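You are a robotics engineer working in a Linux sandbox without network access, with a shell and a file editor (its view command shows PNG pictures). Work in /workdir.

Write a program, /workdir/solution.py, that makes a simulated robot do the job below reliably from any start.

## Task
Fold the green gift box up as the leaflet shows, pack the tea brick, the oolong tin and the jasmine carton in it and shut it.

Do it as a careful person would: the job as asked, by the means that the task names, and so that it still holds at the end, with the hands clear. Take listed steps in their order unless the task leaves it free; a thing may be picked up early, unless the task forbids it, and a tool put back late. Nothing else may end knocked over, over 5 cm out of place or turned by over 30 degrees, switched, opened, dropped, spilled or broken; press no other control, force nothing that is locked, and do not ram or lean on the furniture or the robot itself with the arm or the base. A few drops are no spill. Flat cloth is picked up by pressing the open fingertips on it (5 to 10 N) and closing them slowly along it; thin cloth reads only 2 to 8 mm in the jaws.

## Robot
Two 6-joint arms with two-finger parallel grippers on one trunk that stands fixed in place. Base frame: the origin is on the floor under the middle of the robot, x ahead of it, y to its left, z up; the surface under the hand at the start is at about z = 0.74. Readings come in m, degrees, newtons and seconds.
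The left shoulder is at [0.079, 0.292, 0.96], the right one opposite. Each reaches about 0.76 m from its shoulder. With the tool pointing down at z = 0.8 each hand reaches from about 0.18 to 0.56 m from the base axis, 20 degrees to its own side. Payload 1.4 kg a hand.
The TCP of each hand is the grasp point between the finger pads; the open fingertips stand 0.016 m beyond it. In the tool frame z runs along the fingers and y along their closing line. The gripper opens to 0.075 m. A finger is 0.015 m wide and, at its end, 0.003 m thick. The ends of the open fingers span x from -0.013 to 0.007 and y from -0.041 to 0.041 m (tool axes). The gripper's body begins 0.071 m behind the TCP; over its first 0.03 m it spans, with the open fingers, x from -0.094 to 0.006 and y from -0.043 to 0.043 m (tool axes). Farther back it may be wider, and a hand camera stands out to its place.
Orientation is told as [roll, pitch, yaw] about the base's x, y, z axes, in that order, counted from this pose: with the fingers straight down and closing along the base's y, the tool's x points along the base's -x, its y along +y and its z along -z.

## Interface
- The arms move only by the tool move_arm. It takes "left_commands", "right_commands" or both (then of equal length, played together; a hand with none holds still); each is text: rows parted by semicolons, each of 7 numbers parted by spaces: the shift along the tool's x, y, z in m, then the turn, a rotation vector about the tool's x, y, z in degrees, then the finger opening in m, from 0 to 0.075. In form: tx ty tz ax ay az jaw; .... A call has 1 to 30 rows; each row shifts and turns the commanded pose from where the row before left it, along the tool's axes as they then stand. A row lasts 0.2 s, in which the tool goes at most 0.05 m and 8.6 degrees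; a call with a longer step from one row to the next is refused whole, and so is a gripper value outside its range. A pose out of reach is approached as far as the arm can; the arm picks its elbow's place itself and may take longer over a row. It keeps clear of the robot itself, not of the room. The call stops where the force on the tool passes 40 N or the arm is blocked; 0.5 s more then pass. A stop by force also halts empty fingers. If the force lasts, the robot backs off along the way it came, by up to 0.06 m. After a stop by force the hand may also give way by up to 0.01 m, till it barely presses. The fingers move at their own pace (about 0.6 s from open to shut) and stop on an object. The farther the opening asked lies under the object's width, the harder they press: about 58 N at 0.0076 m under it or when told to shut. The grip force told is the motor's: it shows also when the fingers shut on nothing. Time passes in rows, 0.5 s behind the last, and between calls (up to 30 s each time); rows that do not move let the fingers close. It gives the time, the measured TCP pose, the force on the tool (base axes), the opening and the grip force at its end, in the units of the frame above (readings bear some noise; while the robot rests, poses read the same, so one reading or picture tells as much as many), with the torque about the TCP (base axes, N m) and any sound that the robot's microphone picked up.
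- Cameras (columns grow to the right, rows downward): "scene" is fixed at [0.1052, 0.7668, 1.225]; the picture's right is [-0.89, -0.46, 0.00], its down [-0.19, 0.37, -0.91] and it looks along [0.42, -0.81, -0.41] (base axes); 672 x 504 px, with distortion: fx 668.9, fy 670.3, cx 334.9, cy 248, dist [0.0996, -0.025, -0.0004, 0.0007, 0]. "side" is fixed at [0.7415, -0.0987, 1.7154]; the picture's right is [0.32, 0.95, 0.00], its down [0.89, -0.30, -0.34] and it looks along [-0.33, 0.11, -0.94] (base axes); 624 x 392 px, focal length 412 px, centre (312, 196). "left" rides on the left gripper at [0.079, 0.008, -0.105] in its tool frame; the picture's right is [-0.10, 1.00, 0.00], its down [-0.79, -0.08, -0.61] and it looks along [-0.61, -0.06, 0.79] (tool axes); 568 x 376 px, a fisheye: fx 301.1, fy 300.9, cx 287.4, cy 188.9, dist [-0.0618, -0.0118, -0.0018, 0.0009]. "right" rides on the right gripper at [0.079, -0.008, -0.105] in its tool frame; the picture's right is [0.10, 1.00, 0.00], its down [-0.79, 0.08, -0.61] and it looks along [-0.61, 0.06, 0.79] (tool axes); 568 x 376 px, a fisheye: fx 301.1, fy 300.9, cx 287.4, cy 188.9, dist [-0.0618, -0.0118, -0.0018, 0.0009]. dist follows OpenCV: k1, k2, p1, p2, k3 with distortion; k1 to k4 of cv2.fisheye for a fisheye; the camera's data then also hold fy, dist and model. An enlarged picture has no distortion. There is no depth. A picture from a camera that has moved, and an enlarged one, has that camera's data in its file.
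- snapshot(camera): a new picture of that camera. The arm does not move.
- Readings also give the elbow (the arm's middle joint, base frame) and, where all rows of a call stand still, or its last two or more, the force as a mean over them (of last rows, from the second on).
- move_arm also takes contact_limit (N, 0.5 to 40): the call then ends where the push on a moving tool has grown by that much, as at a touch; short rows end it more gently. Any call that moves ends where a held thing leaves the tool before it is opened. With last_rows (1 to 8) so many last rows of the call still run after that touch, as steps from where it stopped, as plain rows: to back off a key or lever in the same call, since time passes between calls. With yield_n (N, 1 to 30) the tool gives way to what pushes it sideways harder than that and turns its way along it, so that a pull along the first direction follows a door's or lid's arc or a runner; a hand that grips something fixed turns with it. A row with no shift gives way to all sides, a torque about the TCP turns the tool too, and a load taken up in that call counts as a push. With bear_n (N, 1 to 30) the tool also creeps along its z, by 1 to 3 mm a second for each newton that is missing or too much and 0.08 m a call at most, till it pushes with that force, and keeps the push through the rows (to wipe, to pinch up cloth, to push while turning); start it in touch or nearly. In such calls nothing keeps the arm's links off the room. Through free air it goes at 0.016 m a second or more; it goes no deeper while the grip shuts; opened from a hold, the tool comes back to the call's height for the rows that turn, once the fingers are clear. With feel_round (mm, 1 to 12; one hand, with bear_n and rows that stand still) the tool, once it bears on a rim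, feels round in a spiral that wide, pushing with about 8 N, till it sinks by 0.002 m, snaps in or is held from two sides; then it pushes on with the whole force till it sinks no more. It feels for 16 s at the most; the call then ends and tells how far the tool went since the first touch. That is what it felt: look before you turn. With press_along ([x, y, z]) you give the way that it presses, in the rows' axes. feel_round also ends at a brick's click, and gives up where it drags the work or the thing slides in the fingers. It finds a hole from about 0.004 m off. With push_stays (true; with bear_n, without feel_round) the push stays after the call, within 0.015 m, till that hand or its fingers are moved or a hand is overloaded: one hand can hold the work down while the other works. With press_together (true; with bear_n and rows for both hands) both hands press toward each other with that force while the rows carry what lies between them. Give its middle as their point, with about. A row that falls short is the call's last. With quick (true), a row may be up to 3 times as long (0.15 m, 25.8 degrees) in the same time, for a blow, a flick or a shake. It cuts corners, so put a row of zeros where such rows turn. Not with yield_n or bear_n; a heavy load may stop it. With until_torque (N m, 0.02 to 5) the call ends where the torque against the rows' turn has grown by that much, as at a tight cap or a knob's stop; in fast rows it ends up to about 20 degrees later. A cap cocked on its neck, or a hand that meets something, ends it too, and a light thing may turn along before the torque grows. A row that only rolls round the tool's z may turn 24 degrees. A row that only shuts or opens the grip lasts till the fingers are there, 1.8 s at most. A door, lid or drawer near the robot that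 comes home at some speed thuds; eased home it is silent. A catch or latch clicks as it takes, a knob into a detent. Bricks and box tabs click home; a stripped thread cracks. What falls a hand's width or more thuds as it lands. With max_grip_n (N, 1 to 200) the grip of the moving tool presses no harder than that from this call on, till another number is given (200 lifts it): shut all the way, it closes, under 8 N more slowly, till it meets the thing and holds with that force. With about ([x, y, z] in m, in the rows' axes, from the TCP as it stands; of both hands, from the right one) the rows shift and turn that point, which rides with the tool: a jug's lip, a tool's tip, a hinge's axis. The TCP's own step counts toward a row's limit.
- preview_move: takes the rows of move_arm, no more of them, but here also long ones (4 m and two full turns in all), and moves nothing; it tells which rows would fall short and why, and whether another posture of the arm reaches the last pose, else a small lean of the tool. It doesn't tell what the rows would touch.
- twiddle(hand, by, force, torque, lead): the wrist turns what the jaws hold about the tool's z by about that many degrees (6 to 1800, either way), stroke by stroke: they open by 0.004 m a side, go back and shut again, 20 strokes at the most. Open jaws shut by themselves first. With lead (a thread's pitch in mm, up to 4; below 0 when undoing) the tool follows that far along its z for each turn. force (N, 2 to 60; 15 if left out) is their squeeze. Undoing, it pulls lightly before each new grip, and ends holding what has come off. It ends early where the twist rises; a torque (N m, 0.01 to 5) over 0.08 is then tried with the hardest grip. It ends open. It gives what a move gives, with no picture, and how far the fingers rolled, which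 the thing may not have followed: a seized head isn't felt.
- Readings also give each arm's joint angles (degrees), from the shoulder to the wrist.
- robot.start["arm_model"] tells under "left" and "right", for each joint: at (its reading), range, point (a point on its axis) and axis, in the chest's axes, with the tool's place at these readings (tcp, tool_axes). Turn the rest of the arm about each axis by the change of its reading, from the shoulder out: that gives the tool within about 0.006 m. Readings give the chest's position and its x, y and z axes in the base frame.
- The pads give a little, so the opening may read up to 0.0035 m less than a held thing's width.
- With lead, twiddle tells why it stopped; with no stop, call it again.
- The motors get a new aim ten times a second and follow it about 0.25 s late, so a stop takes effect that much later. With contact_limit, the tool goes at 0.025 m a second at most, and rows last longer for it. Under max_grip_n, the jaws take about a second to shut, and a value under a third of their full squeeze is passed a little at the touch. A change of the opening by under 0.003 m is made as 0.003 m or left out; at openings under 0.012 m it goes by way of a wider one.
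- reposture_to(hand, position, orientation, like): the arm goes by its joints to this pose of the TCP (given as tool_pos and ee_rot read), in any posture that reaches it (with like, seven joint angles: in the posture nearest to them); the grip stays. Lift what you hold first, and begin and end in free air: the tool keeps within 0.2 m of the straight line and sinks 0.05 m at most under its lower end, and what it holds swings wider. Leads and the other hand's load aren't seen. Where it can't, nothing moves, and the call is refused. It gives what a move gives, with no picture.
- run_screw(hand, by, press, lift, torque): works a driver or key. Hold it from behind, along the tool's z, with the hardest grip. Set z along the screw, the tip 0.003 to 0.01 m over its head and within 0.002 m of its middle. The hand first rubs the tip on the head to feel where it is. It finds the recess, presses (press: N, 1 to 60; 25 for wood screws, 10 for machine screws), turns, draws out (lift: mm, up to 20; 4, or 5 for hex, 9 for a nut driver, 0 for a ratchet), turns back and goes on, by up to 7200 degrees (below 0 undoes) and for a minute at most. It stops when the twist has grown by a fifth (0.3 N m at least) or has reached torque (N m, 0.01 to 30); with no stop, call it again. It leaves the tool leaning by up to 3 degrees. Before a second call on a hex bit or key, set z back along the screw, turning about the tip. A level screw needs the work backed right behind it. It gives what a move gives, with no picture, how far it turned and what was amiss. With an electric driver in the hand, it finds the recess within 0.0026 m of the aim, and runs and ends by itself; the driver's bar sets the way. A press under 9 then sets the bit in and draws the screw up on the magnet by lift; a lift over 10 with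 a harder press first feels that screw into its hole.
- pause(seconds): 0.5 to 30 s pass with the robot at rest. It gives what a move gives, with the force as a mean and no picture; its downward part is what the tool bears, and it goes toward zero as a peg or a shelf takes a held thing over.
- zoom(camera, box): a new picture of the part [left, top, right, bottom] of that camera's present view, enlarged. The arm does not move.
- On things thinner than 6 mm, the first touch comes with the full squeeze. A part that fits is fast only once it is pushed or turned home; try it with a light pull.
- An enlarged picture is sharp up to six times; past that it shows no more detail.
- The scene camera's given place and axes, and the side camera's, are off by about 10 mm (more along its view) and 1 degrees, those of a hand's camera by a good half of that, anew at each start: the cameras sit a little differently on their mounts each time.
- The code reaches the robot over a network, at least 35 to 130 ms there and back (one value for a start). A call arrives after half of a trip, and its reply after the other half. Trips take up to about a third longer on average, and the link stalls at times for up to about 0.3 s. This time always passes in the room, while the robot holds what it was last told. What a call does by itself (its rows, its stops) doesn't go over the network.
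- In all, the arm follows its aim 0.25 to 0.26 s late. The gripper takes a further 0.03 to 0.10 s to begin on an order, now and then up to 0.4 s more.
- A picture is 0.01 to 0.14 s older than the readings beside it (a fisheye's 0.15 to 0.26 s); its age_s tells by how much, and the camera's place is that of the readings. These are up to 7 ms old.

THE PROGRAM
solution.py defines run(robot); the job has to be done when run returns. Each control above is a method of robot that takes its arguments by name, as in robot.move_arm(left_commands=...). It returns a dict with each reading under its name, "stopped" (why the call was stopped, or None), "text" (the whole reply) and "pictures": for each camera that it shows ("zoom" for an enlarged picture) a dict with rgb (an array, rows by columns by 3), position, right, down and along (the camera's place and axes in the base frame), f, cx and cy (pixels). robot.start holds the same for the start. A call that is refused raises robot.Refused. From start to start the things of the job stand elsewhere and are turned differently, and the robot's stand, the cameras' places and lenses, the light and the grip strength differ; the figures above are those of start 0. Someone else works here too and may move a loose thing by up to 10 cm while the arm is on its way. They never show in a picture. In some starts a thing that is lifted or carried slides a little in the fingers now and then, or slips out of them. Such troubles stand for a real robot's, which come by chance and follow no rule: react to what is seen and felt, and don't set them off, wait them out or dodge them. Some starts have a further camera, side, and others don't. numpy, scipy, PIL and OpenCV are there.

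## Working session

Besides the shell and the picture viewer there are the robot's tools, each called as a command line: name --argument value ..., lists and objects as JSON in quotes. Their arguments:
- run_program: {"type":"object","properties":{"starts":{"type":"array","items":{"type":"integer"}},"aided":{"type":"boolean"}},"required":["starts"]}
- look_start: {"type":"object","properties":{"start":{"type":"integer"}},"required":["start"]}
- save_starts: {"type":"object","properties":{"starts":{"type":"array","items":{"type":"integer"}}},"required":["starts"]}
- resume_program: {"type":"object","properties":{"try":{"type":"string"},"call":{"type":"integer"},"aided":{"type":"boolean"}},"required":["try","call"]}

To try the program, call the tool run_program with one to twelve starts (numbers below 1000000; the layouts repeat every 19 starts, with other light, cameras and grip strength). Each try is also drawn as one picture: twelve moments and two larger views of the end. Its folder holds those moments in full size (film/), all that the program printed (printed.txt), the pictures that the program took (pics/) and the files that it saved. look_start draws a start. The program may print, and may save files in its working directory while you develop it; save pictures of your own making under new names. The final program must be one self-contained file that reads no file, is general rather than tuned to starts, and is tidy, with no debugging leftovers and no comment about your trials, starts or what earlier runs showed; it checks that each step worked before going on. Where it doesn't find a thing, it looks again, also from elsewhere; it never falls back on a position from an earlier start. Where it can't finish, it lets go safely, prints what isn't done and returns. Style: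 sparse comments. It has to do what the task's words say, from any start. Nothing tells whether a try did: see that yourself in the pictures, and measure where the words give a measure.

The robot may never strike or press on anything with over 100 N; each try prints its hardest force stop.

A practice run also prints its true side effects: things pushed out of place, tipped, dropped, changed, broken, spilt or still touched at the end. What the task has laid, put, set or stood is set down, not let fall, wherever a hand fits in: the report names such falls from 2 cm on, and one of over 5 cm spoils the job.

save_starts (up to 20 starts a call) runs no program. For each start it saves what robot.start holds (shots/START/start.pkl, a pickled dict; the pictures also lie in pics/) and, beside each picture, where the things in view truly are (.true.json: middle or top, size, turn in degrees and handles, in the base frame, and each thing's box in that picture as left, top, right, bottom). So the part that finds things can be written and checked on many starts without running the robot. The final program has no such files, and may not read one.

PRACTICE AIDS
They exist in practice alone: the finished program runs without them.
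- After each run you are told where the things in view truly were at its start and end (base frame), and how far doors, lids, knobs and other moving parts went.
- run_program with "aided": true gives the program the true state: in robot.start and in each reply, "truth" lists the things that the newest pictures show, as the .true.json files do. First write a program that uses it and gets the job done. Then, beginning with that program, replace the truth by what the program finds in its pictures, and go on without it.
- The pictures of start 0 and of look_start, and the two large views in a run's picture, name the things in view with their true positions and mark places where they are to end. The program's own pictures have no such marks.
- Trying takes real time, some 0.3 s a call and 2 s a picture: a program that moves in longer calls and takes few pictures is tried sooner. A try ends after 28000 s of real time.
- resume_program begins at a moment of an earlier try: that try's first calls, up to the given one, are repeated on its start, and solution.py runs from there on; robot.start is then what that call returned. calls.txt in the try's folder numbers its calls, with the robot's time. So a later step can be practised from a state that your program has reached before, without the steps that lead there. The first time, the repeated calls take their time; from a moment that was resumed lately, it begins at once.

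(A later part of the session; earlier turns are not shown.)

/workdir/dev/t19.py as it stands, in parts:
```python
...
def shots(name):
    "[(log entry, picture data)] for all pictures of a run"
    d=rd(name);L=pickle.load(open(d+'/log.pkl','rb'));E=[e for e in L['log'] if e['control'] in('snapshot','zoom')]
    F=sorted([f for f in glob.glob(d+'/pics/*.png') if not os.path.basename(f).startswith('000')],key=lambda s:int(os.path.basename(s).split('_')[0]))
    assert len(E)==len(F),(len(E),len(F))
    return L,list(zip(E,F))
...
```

```bash
cd /workdir/dev; cat tr.sh; ./tr.sh 076_start0 434 470 | cut -c1-170; echo; ./tr.sh 076_start8 589 612 | cut -c1-190; echo; ./tr.sh 076_start5 40 105 | cut -c1-120
```

```text
#!/bin/bash
# tr.sh RUNNAME [from to]; angles are shown only when they change
d=$(ls -d /workdir/runs/$1* | sort | tail -1); python3 - $d/trace.txt ${2:-0} ${3:-99999} <<'Q'
import sys,re
last={};box=''
for l in open(sys.argv[1]):
    if '|' not in l: continue
    a,b=l.rstrip().split('|');n=int(a.split()[0][1:]);ch=[]
    for k,v in re.findall(r'(\w+)=(-?\d+)',b):
        if abs(last.get(k,0)-int(v))>1: ch.append(k+'='+v);last[k]=int(v)
    m=re.search(r'BOX.*? t\d+',b);bx=m.group(0) if m and m.group(0)!=box else '';box=m.group(0) if m else box
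    if int(sys.argv[2])<=n<=int(sys.argv[3]) and (' park' not in a or ch or bx): print(re.sub(r'fold_|_wall','',a).replace('-0 ','0 ')+'|',bx,*ch)
Q
#437 take:1053 r 442 -3 80 f 0 1 -2 g75 | 
#439 take:1057 r 445 -2 12 f 0 2 -4 g72 | 
#440 take:1058 r 444 -3 9 f 0 2 -5 g72 | 
#441 take:1059 r 444 -4 7 f 0 2 -3 g39 | 
#442 deliver:1101 r 51 -24 83 f 0 -1 1 g38 | BOX -60 -0 -0 y0 t0
#443 deliver:1102 r 50 -15 76 f -1 0 1 g38 | BOX -63 1 -0 y1 t0
#444 deliver:1103 r 49 -12 77 f -1 0 1 g38 | BOX -64 1 -0 y1 t0
#445 deliver:1104 r 21 16 62 f -5 7 -21 g38 | BOX -93 28 -0 y1 t0
#446 carry:1082 r 25 14 83 f 0 -1 3 g38 | BOX -91 27 -0 y1 t0
#447 bring:1086 r 443 -5 90 f 0 1 -2 g38 | 
#448 bring:1087 r 453 13 26 f 0 5 -14 g38 | 
#449 release:1067 r 449 7 20 f 0 3 -8 g66 | 
#450 release:1068 r 443 -3 98 f 0 0 0 g66 | 
#458 turn_box:875 r 42 -54 102 f 0 0 0 g35 | 
#459 turn_box:876 r 41 -56 44 f 0 0 0 g35 | 
#460 turn_box:877 r 42 -54 42 f 0 0 0 g35 | 
#461 turn_box:878 r 41 -54 42 f 0 0 0 g2 | 
#462 turn_box:881 r 125 -87 41 f 0 0 1 g2 | BOX 82 -33 1 y1 t0
#463 turn_box:883 r 42 -56 41 f 0 0 2 g34 | BOX -5 -2 -0 y1 t0
#464 turn_box:884 r 42 -56 128 f 0 0 3 g34 | 
#470 take:1053 r 456 5 83 f 0 2 -3 g74 | 

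#589 pin:1170 l -92 -43 115 f 2 0 -2 g0 | 
#590 pin:1171 l -92 -44 70 f 2 0 -3 g0 | 
#591 pin:1172 l -92 -45 66 f 2 0 -2 g0 | 
#592 pin:1173 l -139 -69 17 f 1 0 -2 g0 | 
#593 bend_tuck:1180 r 17 46 237 f 0 0 0 g45 | 
#594 bend_tuck:1181 r 15 52 191 f -1 0 -1 g45 | 
#595 bend_tuck:1182 r 18 56 189 f -1 0 -1 g45 | 
#596 bend_tuck:1183 r 17 55 187 f 0 0 0 g2 | 
#597 bend_tuck:1184 r 22 46 173 f 1 -1 1 g2 | BOX 4 34 1 y2 t0 lid=11 tuck=48
#598 follow:1157 r 21 65 169 f 1 0 0 g2 | BOX 3 51 -0 y2 t0 lid=9 tuck=62
#599 follow:1157 r 26 82 169 f -1 4 -3 g2 | BOX 7 66 -0 y1 t0 tuck=65
#600 follow:1157 r 27 99 168 f -1 4 -4 g2 | BOX 8 67 1 y1 t1 lid=2 tuck=75
#602 bend_tuck:1187 r 26 60 182 f 0 -3 0 g2 | BOX 10 63 6 y0 t6 lid=8 tuck=44
#603 bend_tuck:1188 r 24 11 204 f 1 -2 1 g35 | BOX 10 63 -0 y0 t0
#604 shut:1381 l -201 -45 121 f 0 0 1 g0 | 
#611 turn_box:875 r 39 -54 105 f 0 0 -1 g35 | 
#612 turn_box:876 r 40 -54 46 f 0 0 -1 g35 | 

#40 release:1068 l -282 163 93 f 0 0 2 g75 | 
#44 take:1053 l -306 22 81 f 0 0 -2 g75 | 
#46 take:1057 l -308 22 11 f 0 0 -2 g72 | 
#47 take:1058 l -306 22 8 f 0 0 -2 g72 | 
#48 take:1059 l -308 21 6 f 0 0 0 g40 | 
#49 bring:1086 l -348 35 41 f 0 0 1 g40 | 
#50 bring:1087 l -348 33 7 f 0 1 -2 g40 | 
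#51 release:1067 l -349 35 8 f 0 0 0 g66 | 
#52 release:1068 l -349 36 96 f 0 0 1 g66 | 
#56 take:1053 r 268 -129 80 f 0 0 -1 g75 | 
#58 take:1057 r 268 -123 20 f 1 0 -6 g72 | 
#59 take:1058 r 267 -118 9 f 1 -1 -3 g72 | 
#60 take:1059 r 268 -131 2 f 0 0 0 g21 | 
#61 release:1067 r 267 -132 5 f 0 0 2 g75 | 
#62 release:1068 r 268 -129 95 f 0 0 2 g75 | 
#66 take:1053 r 274 -152 81 f 0 0 -2 g75 | 
#68 take:1057 r 274 -152 10 f 0 0 -1 g72 | 
#69 take:1058 r 273 -153 8 f 0 0 -2 g72 | 
#70 take:1059 r 274 -154 7 f 0 0 0 g21 | 
#71 release:1067 r 274 -155 7 f 0 0 1 g75 | 
#72 release:1068 r 273 -155 95 f 0 0 2 g75 | 
#76 take:1053 r 277 -176 81 f 0 0 -2 g75 | 
#78 take:1057 r 277 -176 10 f 0 0 -2 g72 | 
#79 take:1058 r 277 -176 8 f 0 0 -2 g72 | 
#80 take:1059 r 277 -177 7 f 0 0 0 g21 | 
#81 release:1067 r 278 -177 7 f 0 0 1 g75 | 
#82 release:1068 r 278 -178 96 f 0 0 2 g75 | 
#86 take:1053 r 281 -199 81 f 0 0 -2 g75 | 
#88 take:1057 r 281 -199 10 f 0 0 -2 g72 | 
#89 take:1058 r 280 -200 7 f 0 0 -1 g72 | 
#90 take:1059 r 280 -200 7 f 0 0 -1 g21 | 
#91 release:1067 r 281 -201 7 f 0 0 1 g75 | 
#92 release:1068 r 281 -201 96 f 0 0 1 g75 | 
#96 take:1053 r 285 -222 80 f 0 0 -1 g75 | 
#98 take:1057 r 285 -223 11 f 0 0 -2 g72 | 
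#99 take:1058 r 284 -223 7 f 0 0 -1 g72 | 
#100 take:1059 r 284 -224 6 f 0 0 0 g21 | 
#101 release:1067 r 284 -225 7 f 0 0 2 g75 | 
#102 release:1068 r 284 -224 96 f 0 0 2 g75 | 
```

View /workdir/runs/076_start5/film.png

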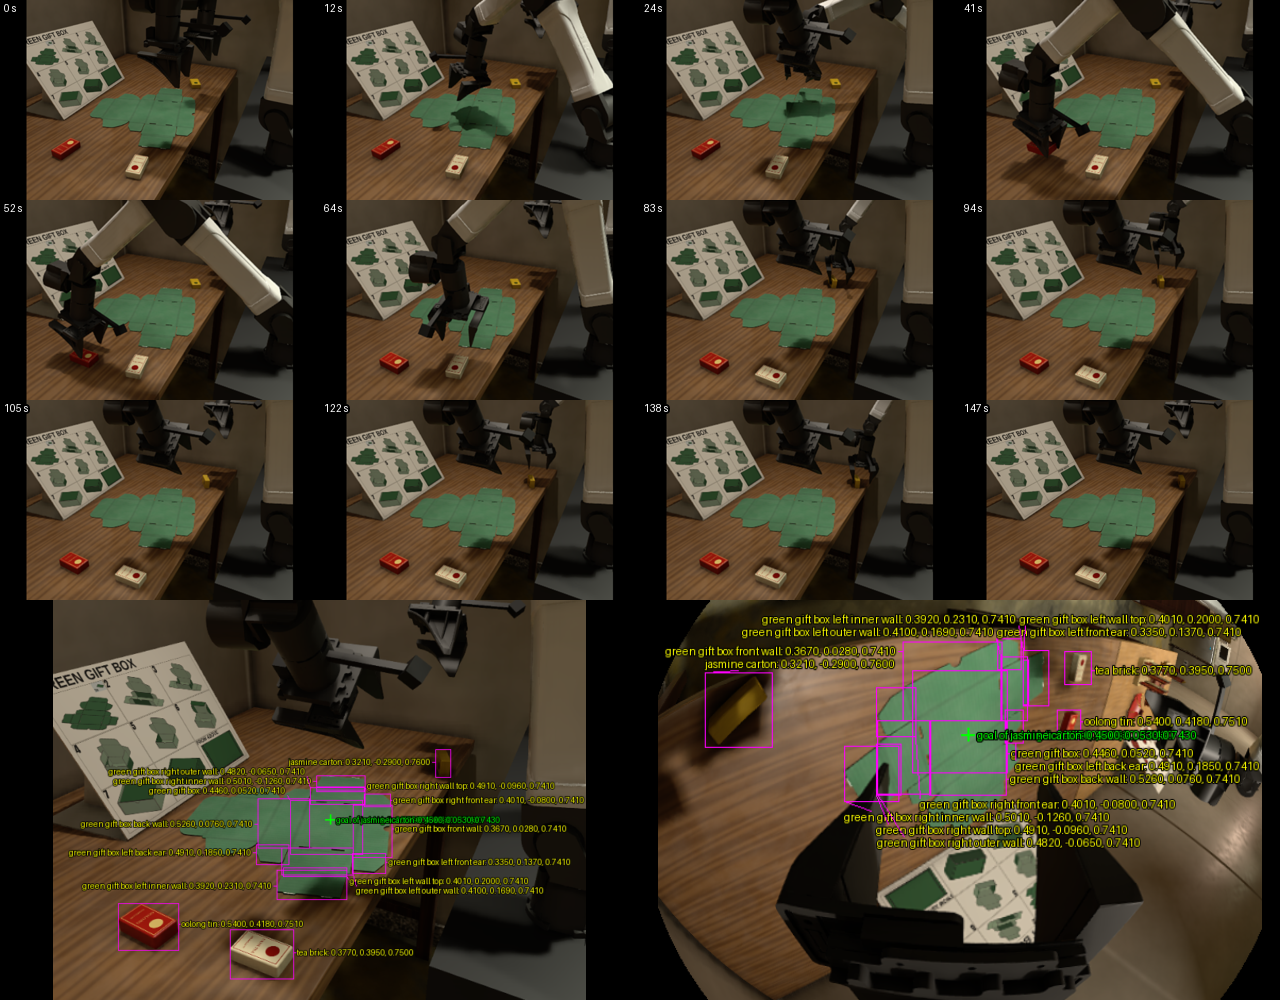

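```bash
cd /workdir/dev; cat ed.py; cat t19.py | head -30; cat off.py; cat col.py; ./tr.sh 076_start3 60 70 | cut -c1-170
```

```text
def sub(f,a,b,n=1):
    import glob
    f=glob.glob('/workdir/dev/'+f+'*.py')[0];s=open(f).read();assert s.count(a)>=1,(f,a);open(f,'w').write(s.replace(a,b,n))
def between(f,a,b,new):
    "replace from the start of a up to (not including) b"
    import glob
    f=glob.glob('/workdir/dev/'+f+'*.py')[0];s=open(f).read();i=s.index(a);j=s.index(b,i+1) if b else len(s);open(f,'w').write(s[:i]+new+s[j:])
from off import *
def rd(name): return glob.glob('/workdir/runs/'+name+'*')[0]
def shots(name):
    "[(log entry, picture data)] for all pictures of a run"
    d=rd(name);L=pickle.load(open(d+'/log.pkl','rb'));E=[e for e in L['log'] if e['control'] in('snapshot','zoom')]
    F=sorted([f for f in glob.glob(d+'/pics/*.png') if not os.path.basename(f).startswith('000')],key=lambda s:int(os.path.basename(s).split('_')[0]))
    assert len(E)==len(F),(len(E),len(F))
    return L,list(zip(E,F))
class Rb:
    def __init__(s,L): s.start={**L['log'][0]['reply'],'arm_model':L['model'],'chest position':[0,0,.96]}
if __name__=='__main__':
  L,S=shots('071_start0');j=Job(Rb(L));t=L['log'][5]['extra']['tr']['green gift box'];j.calibration.moved(flat_pose(*t['centre'][:2],t['yaw']))
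  V={}
  for e,f in S:
    h=e['args']['camera']
    if h in ARMS and e['n']<22:
        a=j.arms[h];a.q=e['arms'][h]['q'];p=Picture(load(f));fin=L['log'][20]['arms'][h]
        cam=inv(j.box)@a.chain.fk(a.q+fin['offset'])@inv(a.chain.fk(a.q))@p.pose@twist(fin['mount']);c,info,n=fit_flat(p,cam);c,info,n=fit_flat(p,c,(8,5,3,3))
        V[e['n']]=h,a.q,p,c,info;d=untwist(inv(cam)@c);print(e['n'],h,n,'d',fm(d[:3]*1e3),fm(np.degrees(d[3:]),'%.2f'),'sd',fm(np.sqrt(np.diag(np.linalg.inv(info)))*1e3))
# offline: solution parts + collision model
import glob,pickle,json,os,sys
for f in sorted(glob.glob('/workdir/dev/s[0-9]*_*.py')): exec(open(f).read())
exec(open('/workdir/dev/dbg.py').read());exec(open('/workdir/dev/xlib.py').read())
from scipy.spatial import cKDTree,ConvexHull
from mont import mont
def ik2(r): return r[0],r[1]+.2*r[2]
def load(f):
    p=json.load(open(f[:-4]+'.json'));p['rgb']=cv2.imread(f)[...,::-1].copy();return p
def rundir(n=None):
    return sorted(glob.glob('/workdir/runs/*'),key=lambda s:int(os.path.basename(s).split('_')[0]))[-1] if n is None else glob.glob(f'/workdir/runs/{n:03d}_*')[0]
def pics(n,kind=''): return sorted(glob.glob(rundir(n)+f'/pics/*{kind}.png'),key=lambda s:int(os.path.basename(s).split('_')[0]))
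def getlog(n=None): return pickle.load(open(rundir(n)+'/log.pkl','rb'))
def start(i): return pickle.load(open(f'/workdir/shots/{i}/start.pkl','rb'))
def hullpts(V,d=0.005):
    V=np.array(V,float);H=ConvexHull(V);out=[]
    for s in H.simplices:
        a,b,c=V[s];n=int(max(np.linalg.norm(b-a),np.linalg.norm(c-a),np.linalg.norm(c-b))/d)+1
        out+=[a+(b-a)*i/n+(c-a)*j/n for i in range(n+1) for j in range(n+1-i)]
    out=np.array(out);_,k=np.unique(np.round(out/(d*0.5)).astype(int),axis=0,return_index=True)
    return np.r_[out[k],V]
def cyl(a,b,r,d=0.008):
    a,b=np.array(a,float),np.array(b,float);z=unit(b-a);x=unit(np.cross(z,[.3,.5,.8]));y=np.cross(z,x);t=np.arange(0,6.283,d/r)
    ring=np.outer(np.cos(t),x)+np.outer(np.sin(t),y)
    return np.concatenate([p+ring*r for p in np.linspace(a,b,int(np.linalg.norm(b-a)/d)+2)]+[p+ring[::2]*r*k for p in (a,b) for k in (.3,.65)])
def box3(x,y,z): return [(a,b,c) for a in x for b in y for c in z]
TH=lambda z:np.interp(16-z,[0,26,60,71],[2.4,6.5,21,22])
def fing(poly): return hullpts([(x/1e3,y/1e3,z/1e3) for x,z in poly for y in (0,TH(z))],0.003)
FING=np.r_[fing([(5.5,16),(-6,16),(-38,-10),(6,-10)]),fing([(6,-10),(-38,-10),(-60,-27),(-60,-55),(7,-55)]),fing([(-60,-27),(-94,-39),(-94,-55),(-60,-55)])]
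BODY=np.r_[hullpts(box3((-.094,.006),(-.043,.043),(-.055,-.082)),.007),cyl((-.044,0,-.082),(-.044,0,-.195),.029),cyl((-.02,0,-.118),(.08,0,-.118),.005,.005),
   hullpts(np.array(box3((-.012,.012),(-.012,.012),(-.012,.012)))@rot(Y,38).T+(.087,0,-.116),.006)]
def handpts(M,jaw): return apply(M,np.r_[FING+(0,jaw/2,0),FING*(1,-1,1)-(0,jaw/2,0),BODY])
def armpts(ch,q,jaw):
    M,J,P=ch.full(q);A=J[3:].T;c=apply(M,(-.044,0,-.165));up=unit(P[3]-c);f=unit(P[3]-P[2]);n=np.cross(f,A[3]);
    return np.r_[handpts(M,jaw),cyl(c+A[4]*np.sign(A[4]@(P[4]-c))*0.028,c+A[4]*np.sign(A[4]@(P[4]-c))*0.068,.031),cyl(c+unit(P[4]-c)*.045,P[3]+unit(P[4]-c)*.02,.025),
        cyl(P[3]-A[3]*.036,P[3]+A[3]*.036,.032),cyl(P[2]+n*.045,P[3],.033,.012),cyl(P[1],P[2],.04,.015)]
def paneldist(P,ang):
    "P in box frame -> {panel: signed distance}"
    F=panel_frames(ang);out={}
    for n,(_,_,_,poly) in PANELS.items():
        Q=apply(inv(F[n]),P);dz=np.abs(Q[:,2]-HALF)-HALF;k=dz<0.03
        if not k.any(): continue
        Q=Q[k,:2];a=poly.astype(float);e=np.roll(a,-1,0)-a;t=np.clip(((Q[:,None]-a)*e).sum(2)/(e*e).sum(1),0,1)
        d=np.linalg.norm(Q[:,None]-a-t[...,None]*e,axis=2).min(1)
        y0,y1=a[:,1],(a+e)[:,1];cr=((y0>Q[:,1:])!=(y1>Q[:,1:]))&(Q[:,:1]<a[:,0]+e[:,0]*(Q[:,1:]-y0)/np.where(e[:,1]==0,1,e[:,1]))
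        d=np.where(cr.sum(1)%2==1,-d,d);z=dz[k]
        out[n]=np.where((d<0)&(z<0),np.maximum(d,z),np.hypot(np.maximum(d,0),np.maximum(z,0))).min()
    return out
def trunkdist(P):
    d=np.maximum(np.abs(P-(0.06,0,0.875))-(0.09,0.37,0.025),0);return np.linalg.norm(d,axis=1).min()
S8=start(8);ARMS={h:Arm(h,S8) for h in (LEFT,RIGHT)}
def check(B,ways,ang={},tag='',near=0.006,quiet=False):
    pts={};o=[];res={}
    for h,w in ways.items():
        a=ARMS[h];q,miss=ik2(a.chain.ik(w.pose,a.target))
        if miss>1e-3: q,miss=ik2(a.chain.ik(w.pose,a.chain.rest))
        if miss>1e-3: o.append(f'{h[0]} UNREACH {miss*1e3:.0f} q {fm(np.degrees(q),"%.0f")}');res[h]=None;continue
        a.target=q;P=armpts(a.chain,q,w.jaw or 0);qc=q+a.lead(q,w.force,w.at);pts[h]=np.r_[P,armpts(a.chain,qc,w.jaw or 0)] if w.force.any() else P;mar=np.degrees(np.minimum(qc-a.chain.limits[:,0],a.chain.limits[:,1]-qc))
        nb=len(FING)*2;D=paneldist(apply(inv(B),P[:nb+len(BODY)]),ang);tr=trunkdist(pts[h][np.linalg.norm(pts[h][:,:2]-(.07,.3*a.side),axis=1)>.11]);zb=P[nb:,2].min()-TABLE
        res[h]=dict(q=q,mar=mar,D=D,trunk=tr,zb=zb,zf=P[:nb,2].min()-TABLE)
        o.append(f'{h[0]} q {fm(np.degrees(q),"%.0f")} mar {mar.min():.0f} trunk {tr*1e3:.0f} z {res[h]["zf"]*1e3:.0f}/{zb*1e3:.0f} xmax {P[:,0].max():.2f} '+' '.join(f'{short(n)}:{d*1e3:.0f}' for n,d in D.items() if d<near))
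    if len(pts)==2: res['gap']=cKDTree(pts[LEFT]).query(pts[RIGHT][::3])[0].min();o.append('gap %.0f'%(1e3*res['gap']))
    if not quiet: print(tag,' | '.join(o))
    return res
def draw(B,ways,ang,eye=(-.3,-.35,.3),size=420):
    e=np.array(eye);z=unit(np.array([0,0.02,.05])-e);x=unit(np.cross(z,Z));C=pose(np.c_[x,np.cross(z,x),z],e);im=np.full((size,size,3),235,np.uint8);items=[]
    pr=lambda P:(lambda Q:(Q[:,:2]/Q[:,2:]*size*1.3+size/2,Q[:,2]))(apply(inv(C),P));F=panel_frames(ang)
    for n,(_,_,_,poly) in PANELS.items():
        g=np.stack(np.meshgrid(np.arange(poly[:,0].min(),poly[:,0].max(),.0012),np.arange(poly[:,1].min(),poly[:,1].max(),.0012)),-1).reshape(-1,2)
        d=np.array([cv2.pointPolygonTest(poly,(float(a),float(b)),True) for a,b in g]);g=g[d>=0];d=d[d>=0]
        uv,dep=pr(apply(F[n],np.c_[g,np.full(len(g),HALF)]));sh=90+110*abs(F[n][:3,2]@unit([.3,-.5,.8]))
        items+=[(b,tuple(a.astype(int)),(60,sh,60) if dd>.0012 else (0,40,0)) for a,b,dd in zip(uv,dep,d)]
    for h,w in ways.items():
        a=ARMS[h];q,_=a.chain.ik(w.pose,a.target);uv,dep=pr(apply(inv(B),armpts(a.chain,q,w.jaw or 0)))
        items+=[(b,tuple(a.astype(int)),(200,60,60) if h==LEFT else (60,60,200)) for a,b in zip(uv,dep) if b>0.05]
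    for _,p,c in sorted(items,key=lambda t:-t[0]): cv2.circle(im,p,1,c,-1)
    return im
"col.py RUN HAND CALL...: which of the hand's balls come nearest to the box and trunk along a call's commanded path"
import sys,pickle,glob
exec(''.join(open(f).read() for f in sorted(glob.glob('s[0-9]*_*.py'))))
D=pickle.load(open(glob.glob('/workdir/runs/'+sys.argv[1]+'*')[0]+'/log.pkl','rb'));L={e['n']:e for e in D['log']};h=sys.argv[2]
st={}
for e in D['log'][:3]: st.update(e['reply'])
arm=Arm(h,{**st,'arm_model':D['model'],'chest position':[0,0,.96]})
for n in map(int,sys.argv[3:]):
    e,p=L[n],L[n-1];arm.offset=e['arms'][h]['offset'];arm.jaw=e['arms'][h]['jaw'];q=p['arms'][h]['goal'];M=arm.chain.fk(q);P=apply(e['box'],box_points(e['extra']['angles']));T=cKDTree(P)
    for r in e['args'][h+'_commands'].split(';'):
        v=np.array(r.split(),float);M=M@twist(np.r_[v[:3],np.radians(v[3:6])]);q=arm.chain.ik(M,q)[0];m,rad=arm.spheres(q);d,j=T.query(m);i=np.argmin(d-rad);f=cKDTree(FURNITURE).query(m)[0]-rad
        print(n,'tip',np.round(apply(inv(e['box']),apply(arm.chain.fk(q+arm.offset),TIP))*1e3),'ball',i,'gap %.0f'%((d-rad)[i]*1e3),np.round(apply(inv(e['box']),P[j[i]])*1e3),'trunk',np.argmin(f),'%.0f'%(f.min()*1e3),np.round(np.degrees(q)))
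#60 bring:1087 l -505 110 9 f 0 1 -4 g39 | 
#61 release:1067 l -506 112 10 f 0 0 -2 g66 | 
#62 release:1068 l -506 112 97 f 0 0 1 g66 | 
#66 slide_blank:727 l -177 19 20 f 2 0 -4 g0 r 59 82 19 f -1 0 -3 g0 | 
#67 slide_blank:728 l -180 17 13 f 0 0 0 g0 r 63 76 4 f -2 1 -8 g0 STOP | BOX -1 3 0 y0 t0
#68 withdraw:665 l -180 17 13 f 0 0 0 g0 | 
#69 withdraw:665 r 62 76 10 f -1 1 -4 g0 | 
#70 withdraw:668 l -205 9 89 f -1 0 3 g0 | 
```

```bash
cd /workdir/dev; python3 col.py 076_start3 left 66 67 | tail -5; python3 col.py 076_start8 right 60 | tail -8; ./tr.sh 076_start8 58 135 | grep -v withdraw| cut -c1-150; python3 col.py 076_start0 right 442 | tail -12
```

```text
66 tip [-179.   21.   39.] ball 11 gap 34 [-182.   20.    1.] trunk 10 12 [ 31.  17. 137.   5.  73.  36.]
66 tip [-180.   20.   15.] ball 11 gap 10 [-182.   20.    1.] trunk 10 11 [ 31.  22. 139.  -1.  73.  36.]
67 tip [-184.   17.    7.] ball 11 gap 3 [-189.   20.    1.] trunk 10 7 [ 31.  23. 139.  -1.  74.  35.]
67 tip [-189.   14.   -0.] ball 17 gap -3 [-189.   12.    1.] trunk 10 4 [ 31.  24. 139.  -2.  75.  35.]
67 tip [-193.   12.   -8.] ball 12 gap -7 [-205.   20.    1.] trunk 10 2 [ 31.  26. 140.  -2.  75.  35.]
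60 tip [ 177. -108.  -10.] ball 20 gap 11 [205. -51.   1.] trunk 10 71 [ 11.  33. 126.  16.  68.  12.]
60 tip [ 174. -119.   -9.] ball 20 gap 17 [205. -51.   1.] trunk 10 59 [ 12.  32. 129.  14.  68.  12.]
60 tip [ 169. -128.   -9.] ball 22 gap 22 [205. -51.   1.] trunk 10 50 [ 13.  30. 131.  12.  68.  14.]
60 tip [ 165. -138.   -8.] ball 22 gap 25 [205. -51.   1.] trunk 10 40 [ 14.  29. 134.  11.  68.  15.]
60 tip [ 161. -148.   -8.] ball 22 gap 29 [197. -51.   1.] trunk 10 30 [ 16.  28. 136.   9.  69.  16.]
60 tip [ 155. -155.   -8.] ball 14 gap 31 [139. -94.   1.] trunk 10 21 [ 17.  27. 138.   7.  69.  18.]
60 tip [ 150. -164.   -7.] ball 14 gap 31 [139. -94.   1.] trunk 10 13 [ 19.  26. 140.   6.  69.  20.]
60 tip [ 145. -172.   -7.] ball 14 gap 34 [139. -94.   1.] trunk 10 5 [ 20.  25. 142.   4.  70.  21.]
#58 slide_blank:727 l -121 -24 18 f 1 0 -2 g0 r 180 21 18 f 0 0 -1 g0 | 
#59 slide_blank:728 l -126 -29 2 f 2 0 -6 g0 r 184 16 2 f -1 1 -6 g0 | 
#60 slide_blank:732 l -117 44 3 f 2 1 -5 g0 r 145 -141 2 f 0 0 0 g0 STOP | BOX 6 -19 1 y-30 t0
#70 slide_blank:727 l -60 -80 17 f 0 0 -1 g0 r 60 1 18 f -1 0 -1 g0 | BOX 8 -6 1 y0 t0
#71 slide_blank:728 l -63 -86 2 f 2 1 -6 g0 r 67 0 2 f -2 0 -7 g0 | BOX 9 -7 -0 y0 t0
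#72 slide_blank:732 l -89 -60 2 f -1 2 -5 g0 r 64 -41 3 f -1 -3 -6 g0 | BOX 6 -8 -0 y-8 t0
#73 slide_blank:739 l -87 -62 59 f -1 -1 1 g0 r 66 -42 61 f 0 0 1 g0 | BOX 6 -9 -0 y-8 t0
#78 slide_blank:727 l -60 -78 18 f 0 0 -2 g0 r 61 81 18 f -1 0 -1 g0 | BOX 8 -3 -0 y-0 t0
#79 slide_blank:728 l -62 -86 2 f 1 1 -6 g0 r 66 81 3 f -2 -1 -6 g0 | 
#80 slide_blank:732 l -85 -56 3 f -1 2 -5 g0 r 106 39 3 f 1 -2 -6 g0 | BOX 15 -1 -0 y-13 t0
#81 slide_blank:739 l -85 -58 59 f -1 -1 1 g0 r 108 39 60 f 0 0 1 g0 | BOX 15 -1 1 y-14 t0
#86 slide_blank:727 l -61 -79 18 f 0 1 -2 g0 r 61 142 17 f 0 0 -1 g0 | BOX 9 -1 1 y-1 t0
#87 slide_blank:728 l -62 -86 3 f 1 2 -6 g0 r 67 142 3 f -1 -1 -6 g0 | 
#88 slide_blank:732 l -88 -30 4 f 1 3 -5 g0 r 166 66 0 f 1 -2 -4 g0 | BOX 24 6 1 y-26 t0
#89 slide_blank:738 l -87 -29 4 f 1 2 -5 g0 r 166 66 0 f 1 -2 -4 g0 | BOX 24 7 1 y-26 t0
#90 slide_blank:738 l -87 -29 4 f 2 1 -5 g0 r 165 66 0 f 0 -2 -4 g0 | 
#91 slide_blank:738 l -84 -29 4 f 3 1 -5 g0 r 165 65 0 f -1 -2 -5 g0 | BOX 26 8 1 y-26 t0
#92 slide_blank:739 l -84 -31 60 f 0 0 1 g0 r 167 66 58 f 0 0 1 g0 | 
#97 slide_blank:727 l -2 -1 19 f 0 1 -2 g0 r 49 240 18 f 0 0 -2 g0 | BOX 9 3 1 y-0 t0
#98 slide_blank:728 l 0 -8 3 f 0 2 -7 g0 r 53 244 3 f -1 -1 -6 g0 | BOX 9 3 -0 y-0 t0
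#99 slide_blank:732 l 1 -10 7 f 0 0 0 g0 r 101 221 3 f 0 0 0 g0 STOP | BOX 13 -1 1 y-3 t0
#110 slide_blank:727 l -3 3 22 f 0 1 -2 g0 r 49 235 19 f 0 0 -1 g0 | BOX 9 4 1 y-1 t0
#111 slide_blank:728 l 1 -6 3 f 0 2 -7 g0 r 54 239 3 f 0 0 -5 g0 | BOX 9 4 -0 y-1 t0
#112 slide_blank:732 l 2 -9 6 f 0 0 0 g0 r 104 212 2 f 0 0 0 g0 STOP | BOX 13 -1 -0 y-3 t0
#123 slide_blank:727 l 0 0 21 f 0 1 -2 g0 r 48 238 19 f 0 0 -1 g0 | BOX 10 3 -0 y-0 t0
#124 slide_blank:728 l 4 -8 4 f 0 2 -7 g0 r 51 242 3 f 0 -1 -5 g0 | 
#125 slide_blank:732 l 3 -15 4 f 0 -1 -6 g0 r 91 225 2 f 2 -1 -5 g0 | BOX 12 1 -0 y-2 t0
#126 slide_blank:739 l 6 -16 62 f 0 -1 1 g0 r 90 223 62 f 0 1 1 g0 | BOX 11 0 -0 y-2 t0
#131 slide_blank:727 l 1 0 21 f 0 1 -3 g0 r 48 236 20 f 0 0 -1 g0 | BOX 9 3 -0 y0 t0
#132 slide_blank:728 l 4 -8 4 f 0 2 -7 g0 r 53 240 2 f 0 0 -5 g0 | 
#133 slide_blank:732 l -3 -13 4 f -1 0 -5 g0 r 83 228 3 f 2 -1 -5 g0 | BOX 8 2 -0 y-3 t0
#134 slide_blank:739 l 0 -14 63 f 0 0 0 g0 r 83 226 62 f 0 1 1 g0 | 
442 tip [253. -17.  70.] ball 5 gap 94 [130.  56. 140.] trunk 10 35 [  9.  -1. 147.   4.  91.  11.]
442 tip [233. -17.  76.] ball 5 gap 79 [130.  56. 140.] trunk 10 36 [ 14.  -1. 145.   7.  93.  15.]
442 tip [211. -19.  82.] ball 16 gap 66 [130.  56. 140.] trunk 10 34 [ 19.  -1. 143.  10.  96.  20.]
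442 tip [190. -22.  89.] ball 16 gap 54 [130.  56. 140.] trunk 10 31 [ 23.  -1. 141.  12.  98.  24.]
442 tip [172. -22.  88.] ball 16 gap 42 [130.  56. 140.] trunk 10 32 [ 27.   1. 139.  13. 100.  27.]
442 tip [154. -22.  86.] ball 16 gap 34 [130.  56. 140.] trunk 10 32 [ 30.   3. 137.  13. 101.  30.]
442 tip [136. -22.  86.] ball 16 gap 31 [110.  56. 148.] trunk 10 33 [ 33.   6. 134.  15. 102.  33.]
442 tip [118. -22.  86.] ball 5 gap 27 [ 77.  51. 199.] trunk 10 33 [ 36.   8. 132.  16. 104.  36.]
442 tip [100. -22.  86.] ball 16 gap 20 [ 77.  54. 185.] trunk 10 34 [ 39.  10. 128.  17. 105.  38.]
442 tip [ 82. -22.  86.] ball 16 gap 18 [ 69.  54. 185.] trunk 10 33 [ 41.  13. 125.  19. 106.  41.]
442 tip [ 64. -22.  86.] ball 16 gap 18 [ 54.  54. 185.] trunk 10 34 [ 43.  16. 122.  21. 106.  43.]
442 tip [ 46. -22.  86.] ball 22 gap 18 [ 54.  54. 185.] trunk 10 33 [ 46.  18. 118.  22. 107.  45.]
```

```bash
cd /workdir/dev; cat mont.py; cat > t30.py <<'E'
from t19 import *
L,S=shots('076_start8')
ims=[cv2.imread(f) for e,f in S if e['control']=='snapshot' and e['args']['camera']=='right' and 55<e['n']<140]
print([(e['n']) for e,f in S if e['control']=='snapshot' and e['args']['camera']=='right' and 55<e['n']<140])
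for e in L['log']:
    if 55<e['n']<140 and e['control']=='snapshot' and e['args']['camera']=='right':
        t=e['extra']['tr']['green gift box'];print(e['n'],t['centre'],t['yaw'],t['tilt'])
    if e['n'] in (99,112): print(e['reply']['text'][:600])
cv2.imwrite('/workdir/view/a.png',np.vstack([np.hstack(ims[i:i+3]) for i in (0,3)]))
E
python3 t30.py
```

```text
import cv2,numpy as np,sys,os
def mont(files,cols,scale,out,labels=None):
    ims=[]
    for i,f in enumerate(files):
        im=cv2.imread(f) if isinstance(f,str) else f
        if im is None: im=np.zeros((100,100,3),np.uint8)
        im=cv2.resize(im,None,fx=scale,fy=scale,interpolation=cv2.INTER_AREA if scale<1 else cv2.INTER_CUBIC)
        if labels: cv2.putText(im,str(labels[i]),(5,20),0,0.6,(0,255,255),2)
        ims.append(im)
    h=max(i.shape[0] for i in ims);w=max(i.shape[1] for i in ims)
    rows=(len(ims)+cols-1)//cols
    M=np.zeros((rows*h,cols*w,3),np.uint8)
    for k,im in enumerate(ims):
        r,c=divmod(k,cols);M[r*h:r*h+im.shape[0],c*w:c*w+im.shape[1]]=im
    cv2.imwrite(out,M)
[57, 69, 77, 85, 96, 109, 122, 130, 138]
57 [0.427, 0.009, 0.741] -89.0 0
69 [0.418, 0.006, 0.742] -118.0 0
77 [0.416, 0.009, 0.741] -126.0 0
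85 [0.413, 0.003, 0.742] -140.0 0
96 [0.406, -0.015, 0.742] -165.0 0
clock: 150.6
left_tool_pos: [0.3992, 0.0093, 0.7613]
left_ee_rot: [-27.0, -3.7, 4.6]
left_contact_force: [-1.4, 0.1, -0.4]
left_wrist_torque: [-0.1, -0.05, -0.03]
left_grip_width: 0.0
left_finger_force: 45.9
left_joint angles: [30.1, 45.5, 0.0, 98.5, 17.1, 70.1, 37.1]
left_elbow: [0.2401, 0.1959, 1.145]
right_tool_pos: [0.3646, -0.259, 0.7566]
right_ee_rot: [26.7, -5.9, -0.5]
right_contact_force: [-0.9, -0.5, 0.1]
right_wrist_torque: [0.07, -0.03, -0.01]
right_grip_width: 0.0
right_finger_force: 0.0
right_joint angles: [-5.8, 34.6, 0.0, 119.7, 22.6, 62.9, -6.0]
right_elbow: [0.229, -0.3169, 1.
109 [0.401, -0.013, 0.742] -168.0 0
clock: 170.7
left_tool_pos: [0.3943, 0.0109, 0.7603]
left_ee_rot: [-26.4, -3.1, 4.6]
left_contact_force: [4.0, -2.2, -2.0]
left_wrist_torque: [-0.11, -0.02, -0.06]
left_grip_width: 0.0
left_finger_force: 45.3
left_joint angles: [30.3, 45.1, 0.0, 99.2, 17.4, 70.4, 37.3]
left_elbow: [0.2388, 0.196, 1.1459]
right_tool_pos: [0.3443, -0.2471, 0.756]
right_ee_rot: [26.8, -5.0, 0.3]
right_contact_force: [-2.3, -0.8, 1.1]
right_wrist_torque: [0.08, -0.04, 0.02]
right_grip_width: 0.0
right_finger_force: 0.1
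right_joint angles: [-3.9, 32.3, 0.0, 124.5, 20.3, 62.9, -4.7]
right_elbow: [0.2212, -0.3111, 1.
122 [0.396, -0.009, 0.741] -170.0 0
130 [0.394, -0.006, 0.741] -172.0 0
138 [0.395, -0.005, 0.741] -175.0 0
```

View /workdir/view/a.png

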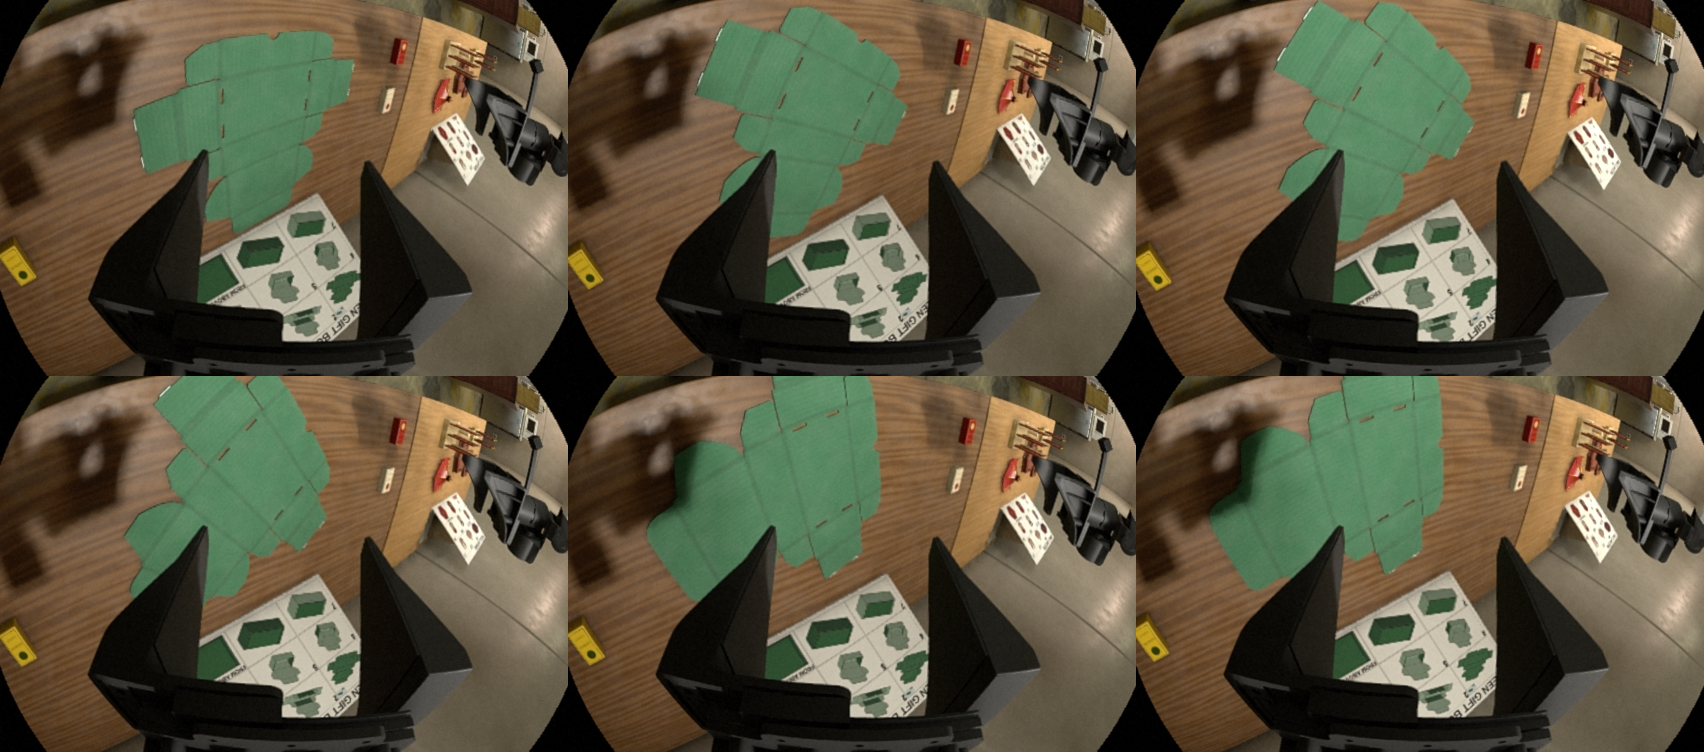

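```bash
cd /workdir/dev; cat > t31.py <<'E'
import glob,re,numpy as np,sys
for d in sorted(glob.glob('/workdir/runs/07[1-9]_*')):
    try: T=[l for l in open(d+'/trace.txt') if 'slide_blank' in l]
    except: continue
    R=[]
    for l in T:
        m=re.match(r'#(\d+) slide_blank:(\d+) l (\S+) (\S+) (\S+) f (\S+) (\S+) (\S+) g\S+ r (\S+) (\S+) (\S+) f (\S+) (\S+) (\S+)',l)
        b=re.search(r'BOX (\S+) (\S+) \S+ y(\S+)',l)
        R.append((np.array(m.groups(),float),np.array(b.groups(),float) if b else np.zeros(3),'STOP' in l))
    if not R: continue
    first=min(r[0][1] for r in R)
    for i,r in enumerate(R):
        if r[0][1]==first and i+2<len(R) and R[i+2][0][1]>first:
            a,b=R[i+1],R[i+2];v=lambda r:np.degrees(np.arctan2(r[0][9]-r[0][3],r[0][8]-r[0][2]))
            print(d.split('/')[-1],int(b[0][0]),'l',a[0][2:4],'r',a[0][8:10],'moved',b[0][2:4]-a[0][2:4],b[0][8:10]-a[0][8:10],'turn %.0f got %.0f'%(v(b)-v(a),b[1][2]-a[1][2]),'N',b[0][7],b[0][13],'STOP'*b[2])
E
python3 t31.py
```

```text
071_start0 60 l [  1. -88.] r [ 67. 192.] moved [-40.  15.] [ 93. -64.] turn -31 got -24 N -5.0 -6.0 
071_start0 68 l [  3. -83.] r [  2. 162.] moved [-4. -3.] [ 6. -2.] turn -2 got 0 N -7.0 -7.0 
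071_start0 76 l [  3. -83.] r [  1. 162.] moved [-4. -2.] [ 3. -1.] turn -2 got 0 N -8.0 -8.0 
071_start0 84 l [  2. -83.] r [ -0. 162.] moved [-3. -2.] [ 3. -2.] turn -1 got 0 N -8.0 -8.0 
071_start0 92 l [  2. -82.] r [  1. 161.] moved [-3. -2.] [ 2. -1.] turn -1 got 0 N -8.0 -9.0 
071_start0 100 l [  2. -82.] r [ -0. 161.] moved [-3. -2.] [ 3. -1.] turn -1 got 0 N -8.0 -9.0 
071_start0 108 l [  2. -82.] r [ -1. 160.] moved [-3. -2.] [3. 0.] turn -1 got 0 N -8.0 -9.0 
072_start2 62 l [-123.  -32.] r [ 65. 137.] moved [-3. 79.] [ 57. -36.] turn -30 got -26 N -7.0 -4.0 
072_start2 70 l [-60. -87.] r [  6. 201.] moved [-51.  75.] [100.  -9.] turn -34 got -26 N -7.0 -4.0 
072_start2 81 l [-57.  -7.] r [  2. 242.] moved [-12.   3.] [10. -3.] turn -5 got -3 N -7.0 -4.0 
073_start16 62 l [-186.  -21.] r [122. -32.] moved [12. 91.] [-56. -88.] turn -36 got -28 N -4.0 -4.0 
073_start16 70 l [-66. -83.] r [125.  20.] moved [-41.  58.] [-17. -95.] turn -41 got -25 N -5.0 -5.0 
073_start16 78 l [-63. -85.] r [67. 77.] moved [-26.  43.] [ 37. -38.] turn -28 got -16 N -5.0 -5.0 
073_start16 86 l [-61. -86.] r [ 67. 139.] moved [-34.  80.] [ 87. -65.] turn -43 got -32 N -5.0 -6.0 
073_start16 96 l [ 0. -5.] r [ 55. 242.] moved [-3. -6.] [ 39. -16.] turn -10 got -3 N -5.0 -4.0 
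073_start16 105 l [ 2. -5.] r [ 53. 241.] moved [-5. -3.] [ 29. -11.] turn -8 got -3 N -5.0 -4.0 
073_start18 62 l [-66. -84.] r [182.  16.] moved [-111.   12.] [-104. -176.] turn -41 got -32 N -5.0 -7.0 
073_start18 70 l [-63. -87.] r [67. 78.] moved [-55.  -4.] [  9. -72.] turn -25 got -17 N -5.0 -6.0 
073_start18 78 l [ -0. -89.] r [ 68. 141.] moved [-62. -26.] [ 63. -99.] turn -34 got -18 N -5.0 -6.0 
073_start2 62 l [-123.  -33.] r [ 66. 139.] moved [-3. 79.] [ 57. -35.] turn -29 got -26 N -7.0 -4.0 
073_start2 70 l [-62. -89.] r [  5. 200.] moved [-55.  76.] [103. -13.] turn -35 got -28 N -7.0 -5.0 
073_start2 81 l [-57.  -7.] r [  1. 241.] moved [-14.   4.] [15. -3.] turn -7 got -4 N -7.0 -5.0 
074_start0 60 l [  2. -89.] r [ 67. 192.] moved [-41.   5.] [ 96. -63.] turn -30 got -24 N -5.0 -7.0 
074_start0 70 l [  5. -87.] r [  4. 164.] moved [-7. -3.] [13. -1.] turn -5 got -3 N -6.0 -5.0 
074_start10 60 l [-185.   18.] r [65. 76.] moved [18. 86.] [ 24. -37.] turn -27 got -13 N -7.0 -4.0 
074_start10 68 l [-184.  -22.] r [ 66. 138.] moved [ 16. 152.] [ 64. -55.] turn -42 got -29 N -6.0 -4.0 
074_start10 76 l [-121.  -31.] r [ 67. 140.] moved [-22.  78.] [ 35. -24.] turn -27 got -18 N -5.0 -5.0 
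074_start10 84 l [-61.  -6.] r [ 52. 242.] moved [-30.  61.] [ 95. -51.] turn -36 got -16 N -5.0 -3.0 
074_start10 93 l [-56. -86.] r [  4. 163.] moved [-43.  17.] [ 37. -18.] turn -20 got -9 N -6.0 -5.0 
074_start10 101 l [  2. -87.] r [  2. 166.] moved [-23.  -9.] [ 18. -11.] turn -9 got -5 N -5.0 -5.0 
074_start16 70 l [-188.  -22.] r [124. -32.] moved [13. 93.] [-56. -93.] turn -37 got -28 N -5.0 -5.0 
074_start16 78 l [-66. -84.] r [127.  19.] moved [-43.  51.] [-16. -97.] turn -40 got -25 N -5.0 -6.0 
074_start16 86 l [-65. -85.] r [69. 78.] moved [-31.  44.] [ 37. -40.] turn -29 got -17 N -5.0 -6.0 
074_start16 94 l [-61. -87.] r [ 68. 142.] moved [-35.  78.] [ 88. -66.] turn -42 got -31 N -5.0 -7.0 
074_start16 105 l [ 4. -5.] r [ 53. 243.] moved [-7. -5.] [ 46. -17.] turn -12 got -4 N -5.0 -5.0 
074_start16 113 l [ 5. -2.] r [ 54. 242.] moved [-5. -3.] [29. -8.] turn -8 got -2 N -5.0 -6.0 
074_start7 48 l [-183.   23.] r [ 61. -87.] moved [47. 78.] [-86. -59.] turn -42 got -26 N -5.0 -6.0 
074_start7 56 l [-184.   21.] r [123. -32.] moved [55. 88.] [-27. -84.] turn -35 got -28 N -5.0 -6.0 
074_start7 64 l [-124.  -28.] r [68. 77.] moved [30. 87.] [ 57. -52.] turn -37 got -27 N -6.0 -5.0 
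074_start7 72 l [-63. -86.] r [66. 79.] moved [-24.  49.] [ 34. -18.] turn -24 got -15 N -6.0 -5.0 
074_start7 80 l [ -3. -86.] r [ 66. 190.] moved [-51.  48.] [103. -45.] turn -37 got -27 N -5.0 -5.0 
074_start7 91 l [ 1. -5.] r [ 54. 242.] moved [-11.   2.] [27. -8.] turn -9 got -5 N -4.0 -5.0 
076_start0 60 l [  2. -88.] r [ 67. 192.] moved [-42.   5.] [ 96. -64.] turn -31 got -24 N -6.0 -8.0 
076_start0 69 l [  5. -87.] r [  5. 164.] moved [-8. -4.] [17. -2.] turn -6 got -4 N -6.0 -5.0 
076_start13 51 l [-124.   23.] r [127.  22.] moved [53. 49.] [ 18. -68.] turn -28 got -22 N -7.0 -6.0 
076_start13 59 l [-184.  -23.] r [ 65. 143.] moved [ 54. 142.] [102. -51.] turn -39 got -32 N -7.0 -5.0 
076_start13 67 l [-121.  -31.] r [ 63. 194.] moved [ 2. 77.] [ 76. -17.] turn -24 got -20 N -6.0 -6.0 
076_start13 75 l [-59. -87.] r [  2. 165.] moved [-38.  74.] [69. 15.] turn -27 got -19 N -7.0 -4.0 
076_start13 86 l [-58.  -6.] r [  0. 243.] moved [-10.  11.] [19. -1.] turn -7 got -4 N -6.0 -4.0 
076_start4 60 l [-57. -88.] r [  7. 162.] moved [ 7. 80.] [99. 39.] turn -22 got -17 N -7.0 -5.0 
076_start8 60 l [-126.  -29.] r [184.  16.] moved [ 9. 73.] [ -39. -157.] turn -43 got -29 N -5.0 0.0 STOP
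076_start8 72 l [-63. -86.] r [67. -0.] moved [-26.  26.] [ -3. -41.] turn -26 got -8 N -5.0 -6.0 
076_start8 80 l [-62. -86.] r [66. 81.] moved [-23.  30.] [ 40. -42.] turn -26 got -13 N -5.0 -6.0 
076_start8 88 l [-62. -86.] r [ 67. 142.] moved [-26.  56.] [ 99. -76.] turn -40 got -25 N -5.0 -4.0 
076_start8 99 l [ 0. -8.] r [ 53. 244.] moved [ 1. -2.] [ 48. -23.] turn -12 got -3 N 0.0 0.0 STOP
076_start8 112 l [ 1. -6.] r [ 54. 239.] moved [ 1. -3.] [ 50. -27.] turn -13 got -2 N 0.0 0.0 STOP
076_start8 125 l [ 4. -8.] r [ 51. 242.] moved [-1. -7.] [ 40. -17.] turn -9 got -2 N -6.0 -5.0 
076_start8 133 l [ 4. -8.] r [ 53. 240.] moved [-7. -5.] [ 30. -12.] turn -8 got -3 N -5.0 -5.0 
```

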